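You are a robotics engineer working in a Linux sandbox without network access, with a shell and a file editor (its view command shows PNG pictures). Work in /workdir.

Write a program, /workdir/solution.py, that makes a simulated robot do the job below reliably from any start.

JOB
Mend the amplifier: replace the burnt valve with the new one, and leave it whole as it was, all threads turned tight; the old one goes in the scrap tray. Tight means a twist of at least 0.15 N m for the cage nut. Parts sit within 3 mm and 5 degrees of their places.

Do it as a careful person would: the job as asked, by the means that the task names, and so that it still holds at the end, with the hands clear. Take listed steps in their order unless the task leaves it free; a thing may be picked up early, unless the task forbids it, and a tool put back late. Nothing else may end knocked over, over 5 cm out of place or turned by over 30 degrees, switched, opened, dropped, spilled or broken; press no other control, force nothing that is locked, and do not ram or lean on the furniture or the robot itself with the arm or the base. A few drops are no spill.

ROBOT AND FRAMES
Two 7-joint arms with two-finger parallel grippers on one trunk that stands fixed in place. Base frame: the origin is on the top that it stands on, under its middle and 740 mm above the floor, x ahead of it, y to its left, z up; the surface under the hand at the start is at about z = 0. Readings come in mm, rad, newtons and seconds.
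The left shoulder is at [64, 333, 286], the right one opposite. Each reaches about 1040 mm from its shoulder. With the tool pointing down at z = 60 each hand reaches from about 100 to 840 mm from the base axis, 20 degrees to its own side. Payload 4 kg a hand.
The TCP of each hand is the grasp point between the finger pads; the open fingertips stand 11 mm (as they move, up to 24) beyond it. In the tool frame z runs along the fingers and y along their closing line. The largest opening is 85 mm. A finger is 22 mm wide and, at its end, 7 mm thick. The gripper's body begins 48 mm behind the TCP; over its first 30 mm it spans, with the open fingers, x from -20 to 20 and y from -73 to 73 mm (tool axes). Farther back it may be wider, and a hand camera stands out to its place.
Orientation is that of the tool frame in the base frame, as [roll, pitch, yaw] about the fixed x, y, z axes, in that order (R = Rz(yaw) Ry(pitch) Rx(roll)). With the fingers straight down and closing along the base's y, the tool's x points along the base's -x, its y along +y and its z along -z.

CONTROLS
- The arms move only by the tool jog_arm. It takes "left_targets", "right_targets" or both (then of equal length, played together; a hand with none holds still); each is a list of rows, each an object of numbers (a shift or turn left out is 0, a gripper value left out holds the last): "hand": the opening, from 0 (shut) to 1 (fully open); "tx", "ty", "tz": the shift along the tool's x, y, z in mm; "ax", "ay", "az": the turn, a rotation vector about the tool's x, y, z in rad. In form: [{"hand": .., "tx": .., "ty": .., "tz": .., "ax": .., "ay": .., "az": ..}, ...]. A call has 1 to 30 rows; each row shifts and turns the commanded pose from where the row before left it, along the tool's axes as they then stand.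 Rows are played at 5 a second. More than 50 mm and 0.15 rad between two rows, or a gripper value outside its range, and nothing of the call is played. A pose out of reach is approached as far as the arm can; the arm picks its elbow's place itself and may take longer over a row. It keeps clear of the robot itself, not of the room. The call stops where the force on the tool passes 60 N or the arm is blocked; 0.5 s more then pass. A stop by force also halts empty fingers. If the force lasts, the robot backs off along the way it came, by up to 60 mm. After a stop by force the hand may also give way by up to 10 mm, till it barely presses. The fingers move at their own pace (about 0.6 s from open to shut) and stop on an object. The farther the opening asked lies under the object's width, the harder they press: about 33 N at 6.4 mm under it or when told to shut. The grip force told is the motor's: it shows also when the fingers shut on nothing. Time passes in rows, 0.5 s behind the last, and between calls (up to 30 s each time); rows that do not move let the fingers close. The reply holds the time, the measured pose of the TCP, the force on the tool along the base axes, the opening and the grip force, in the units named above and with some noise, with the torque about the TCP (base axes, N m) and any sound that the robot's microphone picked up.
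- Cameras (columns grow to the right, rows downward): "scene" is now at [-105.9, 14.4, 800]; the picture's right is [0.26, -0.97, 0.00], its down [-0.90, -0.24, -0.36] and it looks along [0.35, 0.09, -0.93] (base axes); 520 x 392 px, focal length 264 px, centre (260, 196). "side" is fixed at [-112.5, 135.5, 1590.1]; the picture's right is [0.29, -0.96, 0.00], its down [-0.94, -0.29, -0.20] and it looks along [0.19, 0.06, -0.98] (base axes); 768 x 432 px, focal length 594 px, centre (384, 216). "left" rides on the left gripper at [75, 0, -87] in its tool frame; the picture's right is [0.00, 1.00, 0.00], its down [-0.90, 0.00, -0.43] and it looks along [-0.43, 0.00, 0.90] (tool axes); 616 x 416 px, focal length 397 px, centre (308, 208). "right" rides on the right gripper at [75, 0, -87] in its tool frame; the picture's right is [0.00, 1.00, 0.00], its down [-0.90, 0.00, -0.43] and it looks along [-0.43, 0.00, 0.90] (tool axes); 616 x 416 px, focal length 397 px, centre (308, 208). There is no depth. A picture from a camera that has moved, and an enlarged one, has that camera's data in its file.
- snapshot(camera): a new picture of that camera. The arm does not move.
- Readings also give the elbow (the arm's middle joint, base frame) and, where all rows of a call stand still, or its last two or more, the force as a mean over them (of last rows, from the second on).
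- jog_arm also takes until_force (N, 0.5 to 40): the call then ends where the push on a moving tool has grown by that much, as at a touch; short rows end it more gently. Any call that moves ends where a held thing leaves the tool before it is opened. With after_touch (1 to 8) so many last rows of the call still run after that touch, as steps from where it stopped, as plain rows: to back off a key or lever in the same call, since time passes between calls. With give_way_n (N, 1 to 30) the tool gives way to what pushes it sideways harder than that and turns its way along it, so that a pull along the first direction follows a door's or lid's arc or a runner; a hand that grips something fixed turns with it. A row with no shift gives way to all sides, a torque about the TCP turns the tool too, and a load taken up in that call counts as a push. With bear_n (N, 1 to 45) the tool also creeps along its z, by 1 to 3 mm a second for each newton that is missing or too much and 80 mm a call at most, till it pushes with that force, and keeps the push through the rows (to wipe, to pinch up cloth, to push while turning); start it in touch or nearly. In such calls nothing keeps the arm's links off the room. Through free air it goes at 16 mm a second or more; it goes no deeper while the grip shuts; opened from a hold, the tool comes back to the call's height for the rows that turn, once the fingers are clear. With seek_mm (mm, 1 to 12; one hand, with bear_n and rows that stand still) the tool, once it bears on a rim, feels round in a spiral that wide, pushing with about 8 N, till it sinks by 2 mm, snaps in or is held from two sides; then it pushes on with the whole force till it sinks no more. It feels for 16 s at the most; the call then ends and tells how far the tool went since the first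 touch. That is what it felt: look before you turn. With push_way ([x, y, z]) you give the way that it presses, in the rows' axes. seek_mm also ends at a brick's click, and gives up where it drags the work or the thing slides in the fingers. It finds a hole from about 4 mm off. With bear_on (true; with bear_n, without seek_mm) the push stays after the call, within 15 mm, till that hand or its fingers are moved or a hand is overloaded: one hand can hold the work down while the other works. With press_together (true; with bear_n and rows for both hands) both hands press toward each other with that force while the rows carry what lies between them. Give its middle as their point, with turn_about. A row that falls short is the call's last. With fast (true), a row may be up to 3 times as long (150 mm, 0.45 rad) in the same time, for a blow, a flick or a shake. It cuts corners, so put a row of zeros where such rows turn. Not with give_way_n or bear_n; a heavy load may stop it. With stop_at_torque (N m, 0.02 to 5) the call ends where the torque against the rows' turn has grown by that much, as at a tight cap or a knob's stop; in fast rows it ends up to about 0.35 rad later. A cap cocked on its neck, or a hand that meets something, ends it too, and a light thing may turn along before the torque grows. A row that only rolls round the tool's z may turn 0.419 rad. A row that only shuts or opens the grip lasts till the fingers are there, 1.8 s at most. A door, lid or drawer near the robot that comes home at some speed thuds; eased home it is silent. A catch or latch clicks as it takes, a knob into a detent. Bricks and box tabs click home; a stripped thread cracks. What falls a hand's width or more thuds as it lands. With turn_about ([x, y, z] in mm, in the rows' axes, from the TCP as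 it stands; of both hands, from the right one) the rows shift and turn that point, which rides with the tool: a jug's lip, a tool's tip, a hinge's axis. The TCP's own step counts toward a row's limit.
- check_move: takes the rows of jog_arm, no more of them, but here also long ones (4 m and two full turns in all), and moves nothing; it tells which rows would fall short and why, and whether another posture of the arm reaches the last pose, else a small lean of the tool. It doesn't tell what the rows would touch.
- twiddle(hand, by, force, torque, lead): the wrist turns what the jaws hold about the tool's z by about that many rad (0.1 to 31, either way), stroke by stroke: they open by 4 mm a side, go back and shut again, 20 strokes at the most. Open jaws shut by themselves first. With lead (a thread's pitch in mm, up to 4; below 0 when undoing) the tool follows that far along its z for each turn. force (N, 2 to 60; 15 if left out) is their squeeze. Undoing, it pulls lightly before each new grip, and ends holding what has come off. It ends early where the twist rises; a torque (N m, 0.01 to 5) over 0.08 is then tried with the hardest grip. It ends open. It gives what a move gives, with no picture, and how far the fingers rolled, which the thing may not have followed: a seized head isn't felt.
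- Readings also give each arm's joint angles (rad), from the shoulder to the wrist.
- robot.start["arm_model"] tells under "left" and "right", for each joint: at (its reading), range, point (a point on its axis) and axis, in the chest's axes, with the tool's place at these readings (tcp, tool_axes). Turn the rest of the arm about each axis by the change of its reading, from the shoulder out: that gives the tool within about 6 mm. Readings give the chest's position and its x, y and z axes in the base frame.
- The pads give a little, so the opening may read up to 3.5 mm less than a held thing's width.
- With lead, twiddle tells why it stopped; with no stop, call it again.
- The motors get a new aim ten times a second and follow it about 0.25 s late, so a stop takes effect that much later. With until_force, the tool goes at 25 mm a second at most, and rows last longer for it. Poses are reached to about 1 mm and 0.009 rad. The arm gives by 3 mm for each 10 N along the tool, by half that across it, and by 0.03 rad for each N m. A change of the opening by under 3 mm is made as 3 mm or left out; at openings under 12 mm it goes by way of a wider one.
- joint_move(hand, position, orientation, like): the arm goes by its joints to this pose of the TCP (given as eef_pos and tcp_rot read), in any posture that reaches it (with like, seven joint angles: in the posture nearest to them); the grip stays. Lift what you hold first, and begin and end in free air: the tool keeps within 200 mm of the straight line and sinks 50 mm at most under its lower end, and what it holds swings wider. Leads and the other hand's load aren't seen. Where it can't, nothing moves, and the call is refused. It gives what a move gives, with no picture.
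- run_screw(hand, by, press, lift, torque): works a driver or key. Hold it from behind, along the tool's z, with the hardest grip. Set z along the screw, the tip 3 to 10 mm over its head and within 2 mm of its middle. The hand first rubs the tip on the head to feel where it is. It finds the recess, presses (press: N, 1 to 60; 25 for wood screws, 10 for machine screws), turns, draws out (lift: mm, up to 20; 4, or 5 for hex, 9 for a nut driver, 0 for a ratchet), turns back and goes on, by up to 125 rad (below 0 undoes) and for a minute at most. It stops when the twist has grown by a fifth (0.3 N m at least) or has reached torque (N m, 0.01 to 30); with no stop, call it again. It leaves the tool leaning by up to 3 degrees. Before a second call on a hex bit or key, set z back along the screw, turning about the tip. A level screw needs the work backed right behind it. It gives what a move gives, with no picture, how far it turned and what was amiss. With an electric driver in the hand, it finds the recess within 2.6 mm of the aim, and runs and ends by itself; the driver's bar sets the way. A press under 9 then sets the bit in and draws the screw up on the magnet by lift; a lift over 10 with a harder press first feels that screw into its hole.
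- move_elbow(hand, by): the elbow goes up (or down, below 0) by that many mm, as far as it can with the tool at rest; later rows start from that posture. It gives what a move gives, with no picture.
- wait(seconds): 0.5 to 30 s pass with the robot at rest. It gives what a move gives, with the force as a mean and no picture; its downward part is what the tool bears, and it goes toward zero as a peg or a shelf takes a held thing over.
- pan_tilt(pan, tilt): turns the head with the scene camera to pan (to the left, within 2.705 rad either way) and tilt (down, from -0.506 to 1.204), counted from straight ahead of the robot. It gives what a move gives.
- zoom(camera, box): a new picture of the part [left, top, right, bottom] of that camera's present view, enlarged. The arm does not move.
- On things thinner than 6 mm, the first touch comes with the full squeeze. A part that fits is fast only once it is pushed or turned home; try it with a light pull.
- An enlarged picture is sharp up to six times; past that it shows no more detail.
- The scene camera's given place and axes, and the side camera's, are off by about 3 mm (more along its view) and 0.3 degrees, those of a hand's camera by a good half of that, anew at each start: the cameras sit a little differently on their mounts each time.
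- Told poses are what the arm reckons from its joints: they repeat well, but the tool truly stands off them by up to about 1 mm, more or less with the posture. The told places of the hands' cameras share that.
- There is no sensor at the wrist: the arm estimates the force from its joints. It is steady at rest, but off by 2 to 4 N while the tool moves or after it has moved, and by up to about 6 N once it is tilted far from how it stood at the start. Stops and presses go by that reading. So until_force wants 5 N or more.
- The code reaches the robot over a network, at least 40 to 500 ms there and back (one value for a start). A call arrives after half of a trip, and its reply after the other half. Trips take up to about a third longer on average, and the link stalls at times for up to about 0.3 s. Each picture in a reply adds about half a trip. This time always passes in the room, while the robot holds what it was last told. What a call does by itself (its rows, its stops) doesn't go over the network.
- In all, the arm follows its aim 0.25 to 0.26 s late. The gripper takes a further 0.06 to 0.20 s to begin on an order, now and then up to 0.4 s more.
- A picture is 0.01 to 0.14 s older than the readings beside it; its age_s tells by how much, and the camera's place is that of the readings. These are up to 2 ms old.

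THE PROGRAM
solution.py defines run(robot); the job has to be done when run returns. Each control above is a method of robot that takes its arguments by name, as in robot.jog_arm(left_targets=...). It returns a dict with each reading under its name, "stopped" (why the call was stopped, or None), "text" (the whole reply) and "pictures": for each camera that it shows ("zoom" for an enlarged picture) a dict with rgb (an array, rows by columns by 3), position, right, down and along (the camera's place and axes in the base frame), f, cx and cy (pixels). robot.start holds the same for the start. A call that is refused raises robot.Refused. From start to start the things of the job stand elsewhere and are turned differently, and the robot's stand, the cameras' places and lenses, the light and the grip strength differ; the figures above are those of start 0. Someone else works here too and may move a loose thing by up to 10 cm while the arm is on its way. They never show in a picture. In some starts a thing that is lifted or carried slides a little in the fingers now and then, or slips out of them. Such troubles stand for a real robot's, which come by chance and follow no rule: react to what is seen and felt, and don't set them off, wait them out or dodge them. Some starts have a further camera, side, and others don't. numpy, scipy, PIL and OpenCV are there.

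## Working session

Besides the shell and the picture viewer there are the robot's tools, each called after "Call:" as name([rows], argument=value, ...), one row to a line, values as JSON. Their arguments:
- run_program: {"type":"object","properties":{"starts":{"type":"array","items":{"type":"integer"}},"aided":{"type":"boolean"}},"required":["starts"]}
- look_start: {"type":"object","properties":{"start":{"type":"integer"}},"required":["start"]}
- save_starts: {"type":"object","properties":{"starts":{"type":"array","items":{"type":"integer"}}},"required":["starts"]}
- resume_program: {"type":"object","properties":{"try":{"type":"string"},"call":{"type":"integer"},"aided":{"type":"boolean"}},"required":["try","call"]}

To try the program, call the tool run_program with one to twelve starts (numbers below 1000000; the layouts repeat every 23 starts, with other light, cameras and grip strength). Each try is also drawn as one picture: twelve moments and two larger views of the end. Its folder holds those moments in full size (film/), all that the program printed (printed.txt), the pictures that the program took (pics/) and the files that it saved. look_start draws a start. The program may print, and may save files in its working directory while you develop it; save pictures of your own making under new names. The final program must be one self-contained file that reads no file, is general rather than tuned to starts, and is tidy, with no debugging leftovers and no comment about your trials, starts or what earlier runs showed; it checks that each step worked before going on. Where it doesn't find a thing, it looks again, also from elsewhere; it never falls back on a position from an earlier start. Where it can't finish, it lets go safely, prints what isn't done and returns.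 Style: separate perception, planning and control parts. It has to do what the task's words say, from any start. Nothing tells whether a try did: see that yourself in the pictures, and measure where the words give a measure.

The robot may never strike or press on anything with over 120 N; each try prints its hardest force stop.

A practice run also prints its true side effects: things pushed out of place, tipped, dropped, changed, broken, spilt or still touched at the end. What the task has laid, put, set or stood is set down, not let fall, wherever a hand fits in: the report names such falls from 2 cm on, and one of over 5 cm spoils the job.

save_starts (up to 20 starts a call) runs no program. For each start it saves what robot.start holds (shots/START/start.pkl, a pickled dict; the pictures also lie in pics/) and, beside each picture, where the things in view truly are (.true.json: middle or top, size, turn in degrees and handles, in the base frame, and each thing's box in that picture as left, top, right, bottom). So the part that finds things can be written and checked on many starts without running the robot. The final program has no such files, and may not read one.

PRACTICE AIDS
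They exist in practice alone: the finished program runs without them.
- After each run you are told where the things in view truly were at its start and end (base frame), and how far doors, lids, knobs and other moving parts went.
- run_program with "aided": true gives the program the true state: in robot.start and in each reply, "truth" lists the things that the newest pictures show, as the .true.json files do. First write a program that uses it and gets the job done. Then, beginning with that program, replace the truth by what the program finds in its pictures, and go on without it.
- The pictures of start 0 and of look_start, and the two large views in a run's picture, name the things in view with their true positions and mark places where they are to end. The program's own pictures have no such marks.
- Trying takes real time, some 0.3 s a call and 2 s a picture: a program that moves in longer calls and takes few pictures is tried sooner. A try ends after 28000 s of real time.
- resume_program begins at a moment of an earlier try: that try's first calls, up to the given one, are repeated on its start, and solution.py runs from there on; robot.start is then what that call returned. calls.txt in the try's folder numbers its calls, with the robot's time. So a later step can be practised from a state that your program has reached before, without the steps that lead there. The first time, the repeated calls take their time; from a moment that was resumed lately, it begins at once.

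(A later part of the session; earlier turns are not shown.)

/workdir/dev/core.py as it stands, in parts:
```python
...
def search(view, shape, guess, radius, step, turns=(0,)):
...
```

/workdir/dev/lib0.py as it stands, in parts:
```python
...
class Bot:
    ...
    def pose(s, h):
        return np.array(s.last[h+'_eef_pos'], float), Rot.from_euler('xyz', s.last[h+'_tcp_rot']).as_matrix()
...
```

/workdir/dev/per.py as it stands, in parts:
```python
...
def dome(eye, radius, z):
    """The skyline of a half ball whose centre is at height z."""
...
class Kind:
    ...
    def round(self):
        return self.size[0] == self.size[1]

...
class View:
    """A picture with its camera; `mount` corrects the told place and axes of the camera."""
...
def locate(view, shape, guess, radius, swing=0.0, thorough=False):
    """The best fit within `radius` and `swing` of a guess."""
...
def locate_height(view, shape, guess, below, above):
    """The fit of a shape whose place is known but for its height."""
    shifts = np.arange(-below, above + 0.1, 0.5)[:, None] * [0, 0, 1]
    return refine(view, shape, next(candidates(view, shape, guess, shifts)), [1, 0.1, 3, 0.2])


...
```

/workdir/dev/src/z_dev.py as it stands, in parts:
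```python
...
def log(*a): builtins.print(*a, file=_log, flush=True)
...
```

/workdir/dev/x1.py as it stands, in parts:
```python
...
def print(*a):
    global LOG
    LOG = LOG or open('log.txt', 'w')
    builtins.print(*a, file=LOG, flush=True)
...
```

```bash
cd /workdir; ls runs | tail -8; grep -n "CALL put_in\|CALL check_hold\|CALL enter" runs/070_start2/log.txt | head; awk '/CALL put_in \(<valve/{f=1} f' runs/070_start2/log.txt | cut -c1-230 | sed -e 's/ q=\[[^]]*\]//' | head -90
```

```text
069_start291
069_start292
069_start293
069_start294
070_start2
070_start289
070_start294
070_start5
367:CALL check_hold (<valve [183.3 134.4  57.   83.3] lean=0>)
394:CALL put_in (<valve [313.8 -65.5  10.   65.4] lean=0>)
421:CALL check_hold (<valve [313.9 -66.1  10.   65.4] lean=0>)
426:CALL enter (<valve [313.9 -66.1  10.   65.4] lean=0>)
CALL put_in (<valve [313.8 -65.5  10.   65.4] lean=0>)
CALL pick_up (<valve [313.8 -65.5  10.   65.4] lean=0>)
  #244 [526.3] jog_arm 11 p=[ 301.  -150.5  330.3] F=[-0.1 -0.6  1.1] Mz=0.04 w=45.6 g=0.1  
  #245 [527.5] move_elbow 0['hand', 'by'] p=[ 300.7 -151.   330.1] F=[ 0.1 -1.3  0.6] Mz=0.11 w=45.6 g=0.0  ['right hand out of reach, approached as far as the arm can: row 1']
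  #246 [532.0] joint_move 0['hand', 'position', 'like', 'orientation'] p=[ 300.2 -150.   330.2] F=[ 2.  -1.   0.3] Mz=0.04 w=45.6 g=0.1  
CALL find (<valve [313.8 -65.5  10.   65.4] lean=0>)
  #247 check_move {} every row is in reach
  #248 [534.4] jog_arm 8 p=[313.4 -65.2 173.2] F=[ 0.5 -1.9  0.5] Mz=0.17 w=85.2 g=0.0  
  #249 snapshot {'camera': 'right'} pic 40
FIT locate pic40 valve_shape (12, 0) d=[-0.4 -0.4  0.  -0. ] -> [313.5 -65.8  10.   65.4] s=0.98 truth-fit=[-0.5 -0.2 -0. ] tilt 0
CALL reach_for (<valve [313.5 -65.8  10.   65.4] lean=0>, ())
  #250 check_move {} every row is in reach
  #251 [537.3] jog_arm 6 p=[314.1 -66.3 117.5] F=[ 0.7  0.  -0.2] Mz=0.15 w=46.4 g=0.0  
RET reach_for Grasp[90.  0. 29. 46. 37.  0.  0. 12.] 
  #252 snapshot {'camera': 'right'} pic 41
FIT locate pic41 valve_shape (12, 0) d=[ 0.1 -0.1  0.  -0. ] -> [313.6 -66.   10.   65.4] s=0.82 truth-fit=[-0.6 -0.  -0. ] tilt 0
  #253 [538.9] jog_arm 3 p=[313.5 -65.9 113.4] F=[0.4 0.1 0.4] Mz=0.04 w=46.4 g=0.1  
  #254 [541.0] jog_arm 7['until_force'] p=[313.6 -65.9  82.8] F=[ 0.4  0.7 -0.3] Mz=0.23 w=46.4 g=0.1  
  #255 snapshot {'camera': 'right'} pic 42
FIT locate pic42 valve_shape (3, 0) d=[ 0.3 -0.2  0.  -0. ] -> [313.9 -66.1  10.   65.4] s=0.90 truth-fit=[-0.9  0.1 -0. ] tilt 0
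CALL take_hold (<valve [313.9 -66.1  10.   65.4] lean=0>, 29)
  #256 [543.1] jog_arm 1 p=[313.8 -66.   83.2] F=[ 0.3  0.5 -0.1] Mz=0.23 w=29.2 g=44.1  
RET take_hold True held=[313.9 -66.1  10.   65.4] lever=[-0.1  0.1 18.2]
  #257 snapshot {'camera': 'right'} pic 43
FIT locate pic43 valve_shape (3, 0) d=[ 0.  0.  0. -0.] -> [313.9 -66.1  10.   65.4] s=0.87 truth-fit=[-0.9  0.1 -0. ] tilt 0
  #258 [545.7] jog_arm 5 p=[313.5 -66.1 112.6] F=[0.9 0.9 0.8] Mz=0.01 w=28.4 g=43.3  
RET pick_up  held=[313.6 -66.2  39.4  65.3] lever=[-0.1  0.1 18.2]
CALL check_hold (<valve [313.9 -66.1  10.   65.4] lean=0>)
  #259 snapshot {'camera': 'right'} pic 44
FIT locate_height pic44 valve_shape (40, 4) d=[  0.9  -0.  -41.    0. ] -> [314.5 -66.2  -1.6  65.3] s=0.52 truth-fit=[-0.5  2.2 12.6] tilt 6
HELD valve d=[  0.9  -0.  -41.    0. ] -> [314.5 -66.2  -1.6  65.3] s=0.52 truth-fit=[-0.5  2.2 12.6] tilt 6
RET check_hold  held=[313.6 -66.2  39.4  65.3] lever=[-0.1  0.1 18.2]
CALL enter (<valve [313.9 -66.1  10.   65.4] lean=0>)
  #260 [550.0] jog_arm 16 p=[184.3 134.9 217.8] F=[-0.1 -0.2 -0.6] Mz=0.07 w=28.4 g=43.4  
  #261 snapshot {'camera': 'right'} pic 45
FIT locate pic45 chassis_shape (8, 2) d=[0.1 0.1 0.  0.3] -> [186.7 162.3   0.   83.5] s=0.84 
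FIT locate_height pic45 valve_shape (40, 4) d=[  0.4   0.  -31.5  -0. ] -> [184.7 134.8 113.1  58.9] s=0.40 truth-fit=[0.3 1.2 2.9] tilt 6
HELD valve d=[  0.4   0.  -31.5  -0. ] -> [184.7 134.8 113.1  58.9] s=0.40 truth-fit=[0.3 1.2 2.9] tilt 6
FIT locate pic45 socket_shape (3) d=[-0.3  0.2  0.  -0. ] -> [183.1 134.6  57.   83.3] s=0.67 
  #262 [551.6] jog_arm 3 p=[183.3 134.7 217.7] F=[-0.7 -0.3 -0.7] Mz=0.11 w=28.4 g=43.7  
  #263 [554.8] jog_arm 14['until_force'] p=[183.5 134.3 169.2] F=[ 0.2 -1.9  1.4] Mz=0.16 w=28.4 g=42.9 stopped in row 12 (right hand): the force on the tool changed by as much as was asked; 
  #264 [556.0] jog_arm 3 p=[183.3 134.8 174.3] F=[-0.6 -1.8  0. ] Mz=-0.12 w=28.4 g=43.8  
  #265 [558.2] jog_arm 27['until_force'] p=[183.1 135.1 169.2] F=[ 0.4 -1.9  1.3] Mz=0.0 w=28.4 g=43.3 stopped in row 8 (right hand): the force on the tool changed by as much as was asked; th
  #266 snapshot {'camera': 'right'} pic 46
FIT locate_height pic46 valve_shape (40, 4) d=[  0.4  -0.  -30.8   0. ] -> [183.6 135.   65.2  58.9] s=0.43 truth-fit=[0.4 1.  2.8] tilt 5
HELD valve d=[  0.4  -0.  -30.8   0. ] -> [183.6 135.   65.2  58.9] s=0.43 truth-fit=[0.4 1.  2.8] tilt 5
  #267 [559.9] jog_arm 3 p=[183.2 135.  170.2] F=[ 0.5 -1.5  0.4] Mz=0.05 w=28.4 g=43.1  
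  #268 [561.2] jog_arm 3 p=[183.1 135.1 175. ] F=[ 0.3 -3.1 -0.7] Mz=0.0 w=28.4 g=43.5  
  #269 [563.5] jog_arm 27['until_force'] p=[182.9 134.8 169.4] F=[-0.2 -0.3  0.6] Mz=0.1 w=28.4 g=43.1 stopped in row 8 (right hand): the force on the tool changed by as much as was asked; th
  #270 snapshot {'camera': 'right'} pic 47
FIT locate_height pic47 valve_shape (40, 4) d=[  0.3   0.  -29.3  -0. ] -> [183.3 134.7  66.9  58.9] s=0.52 truth-fit=[-0.3  1.3  1.1] tilt 4
HELD valve d=[  0.3   0.  -29.3  -0. ] -> [183.3 134.7  66.9  58.9] s=0.52 truth-fit=[-0.3  1.3  1.1] tilt 4
  #271 [565.2] jog_arm 3 p=[182.9 135.  170.3] F=[ 0.1 -0.8  0. ] Mz=0.08 w=28.4 g=43.4  
  #272 [566.4] jog_arm 3 p=[184.1 134.  175.4] F=[-1.   0.2 -0.9] Mz=-0.19 w=27.2 g=38.9  
  #273 [567.7] jog_arm 3 p=[184.1 135.  174.8] F=[-0.9 -2.1 -0.2] Mz=-0.12 w=27.2 g=38.7  
  #274 [570.0] jog_arm 27['until_force'] p=[184.2 135.7 170.9] F=[ 0.  -1.   0.3] Mz=0.12 w=27.2 g=38.9 stopped in row 8 (right hand): the force on the tool changed by as much as was asked; t
  #275 snapshot {'camera': 'right'} pic 48
FIT locate_height pic48 valve_shape (40, 4) d=[ -0.6   0.  -27.4  -0. ] -> [183.7 135.6  70.3  58.9] s=0.38 truth-fit=[-1.7  0.4 -2.3] tilt 4
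HELD valve d=[ -0.6   0.  -27.4  -0. ] -> [183.7 135.6  70.3  58.9] s=0.38 truth-fit=[-1.7  0.4 -2.3] tilt 4
  #276 [571.6] jog_arm 3 p=[184.1 134.6 171.8] F=[ 0. -1. -1.] Mz=-0.08 w=27.2 g=38.6  
  #277 [572.9] jog_arm 3 p=[184.1 135.6 176.5] F=[-1.2 -0.7 -1.6] Mz=0.01 w=27.2 g=39.1  
  #278 [575.3] jog_arm 28['until_force'] p=[184.  136.9 171. ] F=[-0.9 -0.3 -0.4] Mz=0.05 w=27.2 g=38.7 stopped in row 8 (right hand): the force on the tool changed by as much as was asked; t
  #279 snapshot {'camera': 'right'} pic 49
FIT locate_height pic49 valve_shape (40, 4) d=[ -0.3   0.  -27.4  -0. ] -> [183.8 136.8  70.4  58.9] s=0.42 truth-fit=[-1.8  0.2 -2.4] tilt 4
HELD valve d=[ -0.3   0.  -27.4  -0. ] -> [183.8 136.8  70.4  58.9] s=0.42 truth-fit=[-1.8  0.2 -2.4] tilt 4
  #280 [577.0] jog_arm 3 p=[183.7 135.9 171.8] F=[-1.5  0.2 -0.2] Mz=0.1 w=27.2 g=38.7  
  #281 [578.2] jog_arm 3 p=[182.6 135.8 177. ] F=[-0.8 -0.9  0.1] Mz=-0.15 w=27.2 g=38.4  
  #282 [580.6] jog_arm 28['until_force'] p=[182.  136.6 171.1] F=[-0.2  1.2  1.1] Mz=0.03 w=27.2 g=39.0 stopped in row 9 (right hand): the force on the tool changed by as much as was asked; t
  #283 snapshot {'camera': 'right'} pic 50
FIT locate_height pic50 valve_shape (40, 4) d=[ -0.5   0.  -27.5  -0. ] -> [181.6 136.6  70.4  58.9] s=0.43 truth-fit=[-1.6 -0.6 -2.4] tilt 4
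HELD valve d=[ -0.5   0.  -27.5  -0. ] -> [181.6 136.6  70.4  58.9] s=0.43 truth-fit=[-1.6 -0.6 -2.4] tilt 4
  #284 [582.2] jog_arm 3 p=[182.2 136.4 171.8] F=[-0.5  1.1  0.2] Mz=0.12 w=27.2 g=38.7  
  #285 [583.5] jog_arm 3 p=[182.  133.8 177.1] F=[-0.5 -1.   0. ] Mz=0.0 w=27.2 g=38.3  
  #286 [584.7] jog_arm 3 p=[182.  134.9 176.6] F=[-0.5 -0.8  0.3] Mz=-0.04 w=27.2 g=38.5  
  #287 [587.1] jog_arm 28['until_force'] p=[181.7 135.1 171.1] F=[-0.1 -0.7  1.5] Mz=-0.05 w=27.2 g=38.8 stopped in row 9 (right hand): the force on the tool changed by as much as was asked; 
  #288 snapshot {'camera': 'right'} pic 51
FIT locate_height pic51 valve_shape (40, 4) d=[  0.1   0.  -28.3  -0. ] -> [182.  135.1  69.6  58.9] s=0.52 truth-fit=[-3.  -0.1 -1.6] tilt 3
HELD valve d=[  0.1   0.  -28.3  -0. ] -> [182.  135.1  69.6  58.9] s=0.52 truth-fit=[-3.  -0.1 -1.6] tilt 3
  #289 [588.8] jog_arm 3 p=[181.4 134.4 172. ] F=[-0.1 -0.6  0.3] Mz=-0.06 w=27.2 g=38.5  
  #290 [590.1] jog_arm 3 p=[182.7 134.2 176.7] F=[0.3 0.1 0.4] Mz=-0.04 w=27.2 g=38.0  
  #291 [591.3] jog_arm 3 p=[182.4 133.3 177.6] F=[ 0.  -0.2  0.2] Mz=-0.07 w=27.2 g=38.2  
  #292 [593.7] jog_arm 28['until_force'] p=[182.1 134.1 171.2] F=[ 1.  -1.7  1.8] Mz=0.01 w=27.2 g=38.4 stopped in row 8 (right hand): the force on the tool changed by as much as was asked; t
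  #293 snapshot {'camera': 'right'} pic 52
FIT locate_height pic52 valve_shape (40, 4) d=[ -1.1  -0.  -26.4   0. ] -> [181.1 134.   71.6  58.9] s=0.55 truth-fit=[-1.1 -2.  -3.6] tilt 3
HELD valve d=[ -1.1  -0.  -26.4   0. ] -> [181.1 134.   71.6  58.9] s=0.55 truth-fit=[-1.1 -2.  -3.6] tilt 3
  #294 [595.4] jog_arm 3 p=[182.  133.3 172. ] F=[ 0.1 -1.9  0. ] Mz=0.01 w=27.2 g=38.5  
  #295 [596.6] jog_arm 3 p=[185.  134.2 177. ] F=[ 0.4 -1.4 -0.2] Mz=-0.01 w=27.2 g=39.1  
  #296 [597.9] jog_arm 3 p=[184.8 133.  176.9] F=[ 0.6 -0.8  0.3] Mz=0.03 w=27.2 g=38.4  
  #297 [599.3] jog_arm 3 p=[184.9 134.  177.1] F=[-0.2 -0.9  1.3] Mz=-0.02 w=27.2 g=38.1  
  #298 [601.8] jog_arm 15['until_force'] p=[184.4 135.1 171.4] F=[ 1.3 -0.6  1.6] Mz=0.09 w=26.8 g=38.0 stopped in row 9 (right hand): the force on the tool changed by as much as was asked; t
```

```bash
cd /workdir; awk '/CALL put_in \(<valve/{f=1} f' runs/070_start289/log.txt | cut -c1-230 | sed -e 's/ q=\[[^]]*\]//' | head -70; cat dev/t86.py
```

```text
CALL put_in (<valve [ 211.  -121.6   10.   120.4] lean=0>)
CALL pick_up (<valve [ 211.  -121.6   10.   120.4] lean=0>)
  #267 [653.4] jog_arm 12 p=[ 301.1 -149.9  329.5] F=[-0.9  0.9  0.8] Mz=0.07 w=85.2 g=0.0  
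  #268 [655.1] move_elbow 0['hand', 'by'] p=[ 301.  -149.7  329.6] F=[-0.3  0.7  1.2] Mz=0.06 w=85.2 g=0.0  ['right hand out of reach, approached as far as the arm can: row 1']
  #269 [660.6] joint_move 0['hand', 'position', 'like', 'orientation'] p=[ 299.7 -150.3  330.3] F=[-2.5  1.7  0.7] Mz=0.18 w=85.2 g=0.1  
CALL find (<valve [ 211.  -121.6   10.   120.4] lean=0>)
  #270 check_move {} every row is in reach
  #271 [663.8] jog_arm 9 p=[ 210.3 -121.2  173.5] F=[-0.7  1.   1.3] Mz=0.14 w=85.2 g=0.1  
  #272 snapshot {'camera': 'right'} pic 51
FIT locate pic51 valve_shape (12, 0) d=[ 0.3  0.1  0.  -0. ] -> [ 211.3 -121.5   10.   120.4] s=0.90 truth-fit=[ 0.7  0.5 -0. ] tilt 0
CALL reach_for (<valve [ 211.3 -121.5   10.   120.4] lean=0>, ())
  #273 check_move {} every row is in reach
  #274 [667.6] jog_arm 6 p=[ 211.  -121.8  117.4] F=[-1.3  0.8  2.1] Mz=0.21 w=46.4 g=0.1  
RET reach_for Grasp[90.   0.  29.  46.  36.5  0.   0.  12. ] 
  #275 snapshot {'camera': 'right'} pic 52
FIT locate pic52 valve_shape (12, 0) d=[-0.1 -0.3 -0.   0. ] -> [ 211.2 -121.7   10.   120.4] s=0.82 truth-fit=[ 0.8  0.7 -0. ] tilt 0
  #276 [670.0] jog_arm 3 p=[ 211.6 -121.7  112.7] F=[-2.4  1.   2.5] Mz=0.19 w=46.4 g=0.1  
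  #277 [672.2] jog_arm 6['until_force'] p=[ 212.  -121.8   83.4] F=[-2.6  3.   1.9] Mz=0.22 w=46.4 g=0.1  
  #278 [673.7] jog_arm 3 p=[ 210.7 -122.    83.3] F=[-2.4  3.3  1.4] Mz=0.2 w=46.4 g=0.1  
  #279 [675.3] jog_arm 3 p=[ 210.7 -122.    83.3] F=[-2.6  3.4  1.5] Mz=0.22 w=46.4 g=0.0  
  #280 [676.8] jog_arm 3 p=[ 211.6 -121.9   83.2] F=[-2.5  2.6  1.1] Mz=0.11 w=46.4 g=0.0  
  #281 snapshot {'camera': 'right'} pic 53
FIT locate pic53 valve_shape (3, 0) d=[ 0.2 -0.2  0.  -0. ] -> [ 211.4 -121.9   10.   120.4] s=0.73 truth-fit=[ 0.6  0.9 -0. ] tilt 0
CALL take_hold (<valve [ 211.4 -121.9   10.   120.4] lean=0>, 29)
  #282 [679.3] jog_arm 1 p=[ 211.5 -121.4   82.6] F=[-2.1  2.4  1.3] Mz=0.01 w=28.9 g=42.0  
RET take_hold True held=[ 211.4 -121.9   10.   120.4] lever=[-0.5 -0.  17.6]
  #283 snapshot {'camera': 'right'} pic 54
FIT locate pic54 valve_shape (3, 0) d=[-0.3 -0.5 -0.  -0. ] -> [ 211.1 -122.4   10.   120.4] s=0.78 truth-fit=[ 0.9  0.4 -0. ] tilt 0
  #284 [682.0] jog_arm 5 p=[ 211.4 -121.5  113.1] F=[-2.3  1.8  0.6] Mz=0.08 w=27.2 g=41.5  
RET pick_up  held=[ 211.  -122.5   40.5  120.4] lever=[-0.9 -0.3 17.6]
CALL check_hold (<valve [ 211.1 -122.4   10.   120.4] lean=0>)
  #285 snapshot {'camera': 'right'} pic 55
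FIT locate_height pic55 valve_shape (40, 4) d=[ -0.8   0.  -22.9  -0. ] -> [ 210.2 -122.5   17.6  120.4] s=0.85 truth-fit=[ 0.8  0.5 -0.6] tilt 0
HELD valve d=[ -0.8   0.  -22.9  -0. ] -> [ 210.2 -122.5   17.6  120.4] s=0.85 truth-fit=[ 0.8  0.5 -0.6] tilt 0
  #286 [684.9] jog_arm 5['until_force'] p=[ 211.2 -121.5  105.5] F=[-1.6  2.   1.7] Mz=0.18 w=27.2 g=41.3 stopped in row 5 (right hand): the force on the tool changed by as much as was asked;
  #287 [686.2] jog_arm 1 p=[ 211.3 -121.3  105.4] F=[-1.2  2.4  1.1] Mz=0.17 w=46.0 g=0.1  
  #288 [688.1] jog_arm 5 p=[ 211.7 -120.7  145.9] F=[-1.7  2.1  0.7] Mz=0.05 w=46.0 g=0.1  
RAISE check_hold Dropped 
CALL note_drop (<valve [ 211.1 -122.4   10.   120.4] lean=0>)
  #289 [689.7] jog_arm 1 p=[ 211.6 -120.8  145.8] F=[-1.6  2.3  0.5] Mz=0.05 w=56.0 g=0.1  
CALL pick_up (<valve [ 210.5 -121.7    0.   120.4] lean=None>)
CALL find (<valve [ 210.5 -121.7    0.   120.4] lean=None>)
CALL identify (<valve [ 210.5 -121.7    0.   120.4] lean=None>)
RET identify False 
  #290 check_move {} every row is in reach
  #291 [692.8] jog_arm 8 p=[211.2 -96.6 289.3] F=[-2.   0.   0.4] Mz=0.18 w=85.2 g=0.1  
CALL sightings (<valve [ 210.5 -121.7    0.   120.4] lean=None>)
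  #292 snapshot {'camera': 'right'} pic 56
REC pic56 valve -> [ 210.2 -119.1   22.     0. ] s=0.85 m=42 lean=0 truth-fit=[  0.8  -1.9 -12. ] tilt 0
REC pic56 valve -> [ 101.5 -192.6   -0.   103.1] s=0.69 m=14 lean=90 truth-fit=[-41.5  31.6  -4. ] tilt 92
REC pic56 valve -> [ 210.2 -119.1   22.     0. ] s=0.83 m=40 lean=0 truth-fit=[  0.8  -1.9 -12. ] tilt 0
REC pic56 valve -> [ 210.2 -119.1   22.     0. ] s=0.85 m=42 lean=0 truth-fit=[  0.8  -1.9 -12. ] tilt 0
REC pic56 valve -> [ 210.2 -119.1   22.     0. ] s=0.85 m=42 lean=0 truth-fit=[  0.8  -1.9 -12. ] tilt 0
  #293 zoom {'camera': 'right', 'box': [219, 47, 393, 221]} pic 57
REC pic57 valve -> [ 210.3 -119.1   22.     0. ] s=0.72 m=26 lean=0 truth-fit=[  0.7  -1.9 -12. ] tilt 0
  #294 zoom {'camera': 'right', 'box': [219, 47, 393, 221]} pic 58
REC pic58 valve -> [ 210.3 -119.    22.     0. ] s=0.72 m=26 lean=0 truth-fit=[  0.7  -2.  -12. ] tilt 0
  #295 zoom {'camera': 'right', 'box': [219, 47, 393, 221]} pic 59
REC pic59 valve -> [ 210.3 -119.    22.     0. ] s=0.73 m=28 lean=0 truth-fit=[  0.7  -2.  -12. ] tilt 0
  #296 zoom {'camera': 'right', 'box': [219, 47, 393, 221]} pic 60
REC pic60 valve -> [ 210.3 -119.    22.     0. ] s=0.73 m=28 lean=0 truth-fit=[  0.7  -2.  -12. ] tilt 0
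RET sightings (([ 210.3 -119.    22.     0. ] s=0.73, 0), ([ 210.3 -119.    22.     0. ] s=0.73, 0)) 
CALL identify (<valve [ 210.3 -119.    22.     0. ] lean=0>)
  #297 check_move {} every row is in reach
  #298 [751.0] jog_arm 6 p=[ 210.1 -119.5  185.8] F=[-0.2  1.6  2.5] Mz=0.06 w=85.2 g=0.2  
  #299 snapshot {'camera': 'right'} pic 61
REC pic61 valve -> [ 210.5 -118.8   22.     0. ] s=0.65 m=18 lean=0 truth-fit=[  0.5  -2.2 -12. ] tilt 0
RET identify True 
CALL reach_for (<valve [ 210.5 -118.8   22.     0. ] lean=0>, ())
  #300 check_move {} every row is in reach
import re,glob,numpy as np,collections
rows=[]; drops=[]
for f in sorted(glob.glob('/workdir/runs/0[2-7]*/log.txt')):
    ctx=None;k=0;held=None;name=f.split('/')[-2]; w=None; w0=None; first=True
    for l in open(f):
        m=re.search(r' w=(\S+)',l)
        if m: w=float(m[1])
        if l.startswith('CALL take_hold'): held=re.search(r'<(.*?) \[',l)[1]; z0=re.search(r'\[(.*?)\]',l)[1].split()[2]
        if l.startswith('RET take_hold'): w0=w
        if l.startswith(('CALL check_hold','CALL enter','CALL lay_in_tray')): ctx=l.split()[1]; k=0
        m=re.match(r'HELD valve d=\[(.*?)\] -> \[(.*?)\] s=(\S+) ?(truth-fit=\[(.*?)\] tilt (\d+))?',l)
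        if m:
            d=np.array(m[1].split(),float); t=np.array(m[5].split(),float) if m[5] else np.full(3,np.nan)
            rows.append((name,ctx,k,float(z0),d[2],float(m[3]),t[2] if abs(t[0])+abs(t[1])<20 else np.nan,int(m[6] or -1),w0-w)); k+=1
        if l.startswith('CALL note_drop (<valve'): drops.append((name,ctx,z0))
for ctx,new in (('check_hold',1),('check_hold',0),('enter',1)):
    R=[r for r in rows if r[1]==ctx and (r[3]<30)==new and r[2]==0]
    ok=[r for r in R if abs(r[4])<3]
    print(ctx,'new' if new else 'burnt',len(R),'unslid support',np.percentile([r[5] for r in ok],[0,2,10,50]).round(2),'dw max',max(r[8] for r in ok))
    for r in R:
        if abs(r[4])>=3: print('    ',r[0],'dz %.1f s %.2f err %.1f tilt %d dw %.1f'%r[4:])
print(drops)
```

```bash
cd /workdir/dev; python3 t86.py; cat sub.py; cat t72.py
```

```text
check_hold new 33 unslid support [0.77 0.79 0.82 0.88] dw max 0.0
     070_start2 dz -41.0 s 0.52 err 12.6 tilt 6 dw 0.8
     070_start289 dz -22.9 s 0.85 err -0.6 tilt 0 dw 1.7
check_hold burnt 34 unslid support [0.27 0.28 0.35 0.55] dw max 0.3000000000000007
     050_start72 dz -9.7 s 0.42 err nan tilt 0 dw 0.0
     050_start76 dz -9.3 s 0.50 err nan tilt 0 dw 0.0
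     050_start77 dz -11.5 s 0.52 err nan tilt 0 dw 0.0
     050_start78 dz -10.4 s 0.38 err nan tilt 0 dw 0.0
     050_start79 dz -9.7 s 0.42 err nan tilt 0 dw 0.0
     050_start80 dz 3.3 s 0.42 err nan tilt 0 dw 0.0
     050_start83 dz -12.0 s 0.50 err nan tilt 0 dw 0.0
     065_start1 dz -9.7 s 0.53 err nan tilt 0 dw 0.0
     065_start11 dz -43.8 s 0.35 err nan tilt 0 dw 0.0
     065_start12 dz -43.4 s 0.37 err nan tilt 0 dw 0.0
     065_start7 dz -9.3 s 0.33 err nan tilt 0 dw 0.0
     067_start0 dz -39.9 s 0.33 err nan tilt 0 dw 0.0
     067_start13 dz -42.9 s 0.40 err nan tilt 0 dw 0.0
     067_start21 dz -9.9 s 0.40 err nan tilt 0 dw 0.0
     067_start3 dz -8.8 s 0.33 err nan tilt 0 dw 0.0
     068_start30 dz -13.8 s 0.48 err nan tilt 0 dw 0.0
     068_start53 dz -10.5 s 0.37 err nan tilt 0 dw 0.0
     070_start2 dz -10.6 s 0.47 err nan tilt 0 dw 0.0
     070_start289 dz -11.2 s 0.37 err nan tilt 0 dw 0.0
enter new 32 unslid support [0.75 0.76 0.78 0.88] dw max 0.3999999999999986
     070_start2 dz -31.5 s 0.40 err 2.9 tilt 6 dw 0.8
[('038_start0', 'lay_in_tray', '57.'), ('038_start4', 'lay_in_tray', '57.'), ('038_start5', 'lay_in_tray', '57.'), ('038_start6', 'lay_in_tray', '57.'), ('038_start7', 'lay_in_tray', '57.'), ('038_start8', 'enter', '10.'), ('043_start3', 'enter', '10.'), ('045_start0', 'enter', '10.'), ('045_start10', 'lay_in_tray', '57.'), ('045_start13', 'lay_in_tray', '57.'), ('045_start5', 'enter', '10.'), ('045_start6', 'lay_in_tray', '57.'), ('070_start289', 'check_hold', '10.')]
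H,B,P,A,E,Z=['/workdir/dev/src/'+n for n in ('a_head.py','b_perception.py','c_planning.py','d_arm.py','e_job.py','z_dev.py')]
def sub(path, old, new, count=1):
    s = open(path).read()
    assert s.count(old) >= 1, (path, old)
    open(path, 'w').write(s.replace(old, new, count))
def between(path, a, b, new):
    s=open(path).read(); i=s.index(a); j=s.index(b, i); open(path,'w').write(s[:i]+new+s[j:])
from t59 import *
for d in sys.argv[1:]:
    d='/workdir/runs/'+d
    S=shots_of(d); calls=[l.split() for l in open(d+'/calls.txt')]
    waits=[int(l[0]) for l in calls if len(l)>3 and l[3]=='wait']
    zooms=[int(l[0]) for l in calls if len(l)>3 and l[3]=='zoom']
    print(d[-12:],'waits',waits,'zooms',zooms)
    for w in waits:
        before=[(c,f) for c,f in S if c<w and 'right' in f][-1]; after=[(c,f) for c,f in S if c>w and 'right' in f][0]
        print('  ',w,before[0],tcp(pic(before[1]))[0],'->',after[0],tcp(pic(after[1]))[0])
```

```bash
cd /workdir/dev; cat > t88.py <<'EOF'
import re,glob,json,numpy as np
from PIL import Image
from per import *
def load(d,n):
    j=json.load(open(f'{d}/s{n:03d}.json')); j['rgb']=np.array(Image.open(f'{d}/s{n:03d}.png')); return j
rows=[]
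for f in sorted(glob.glob('/workdir/runs/0[5-7]*/log.txt')):
    d=f[:-8]; want=None
    for l in open(f):
        if l.startswith('CALL pull_out (<valve'): want='burnt'; home=np.array(re.search(r'\[(.*?)\]',l)[1].split(),float)
        if l.startswith('CALL check_home (<valve'): want='new'
        m=re.search(r"snapshot \{'camera': 'right'\} pic (\d+)",l)
        if m and want:
            j=load(d,int(m[1])); v=View(j,np.array(j['mount']))
            a=locate_height(v,valve_shape,home,3,13); b=locate_height(v,fallen_valve_shape,home,3,13); s=locate(v,socket_shape,home,3)
            c=locate_height(v,lambda e:[dome(e,14.6,75.5)],home,3,13)
            rows.append((want,d,int(m[1]),j['tcp'][2],a.support,a.pose[2]-57,b.support,b.pose[2]-57,s.support,c.support,c.pose[2]-57)); want=None
for w in ('burnt','new'):
    R=np.array([r[3:] for r in rows if r[0]==w]); print(w,len(R))
    print(np.percentile(R,[0,5,25,50,95,100],axis=0).round(2))
print([r[1:3] for r in rows if r[0]=='burnt'][-3:])
EOF
python3 t88.py; grep -h -A40 "CALL lay_in_tray" ../runs/06[578]*/log.txt ../runs/070*/log.txt | grep "until_force" | grep -o "p=\[[^]]*\]" | awk '{print $NF}' | tr -d ']' | sort -n | tr '\n' ' '
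```

```text
burnt 34
[[169.     0.45   0.65   0.64   0.68   0.4    0.8    0.62]
 [169.26   0.48   0.88   0.65   0.9    0.44   0.8    0.85]
 [170.     0.6    1.4    0.69   1.41   0.46   0.8    1.38]
 [170.4    0.62   1.61   0.73   1.64   0.48   0.85   1.59]
 [171.5    0.67   2.42   0.81   2.44   0.53   1.     2.42]
 [171.7    0.67   2.84   0.81   2.85   0.58   1.     2.87]]
new 31
[[162.4    0.58  -1.25   0.5   -2.66   0.44   0.6   -2.34]
 [162.95   0.7   -0.42   0.59  -1.15   0.49   0.62  -1.64]
 [164.05   0.8    0.51   0.68   0.48   0.58   0.75  -0.47]
 [164.9    0.9    1.     0.74   0.8    0.6    0.75   0.45]
 [166.6    0.96   2.43   0.83   2.03   0.72   0.9    1.62]
 [168.5    0.98   2.8    0.85   2.95   0.73   0.95   2.2 ]]
[('/workdir/runs/070_start289', 45), ('/workdir/runs/070_start294', 35), ('/workdir/runs/070_start5', 29)]
  50.3 50.7 50.9 51.3 51.3 51.4 51.5 51.5 51.6 52.1 52.2 52.3 52.5 52.5 52.7 52.8 52.9 54.6 54.9 55.3 82.5 82.6 82.7 82.8 82.8 82.9 83.1 83.1 83.1 83.1 
```

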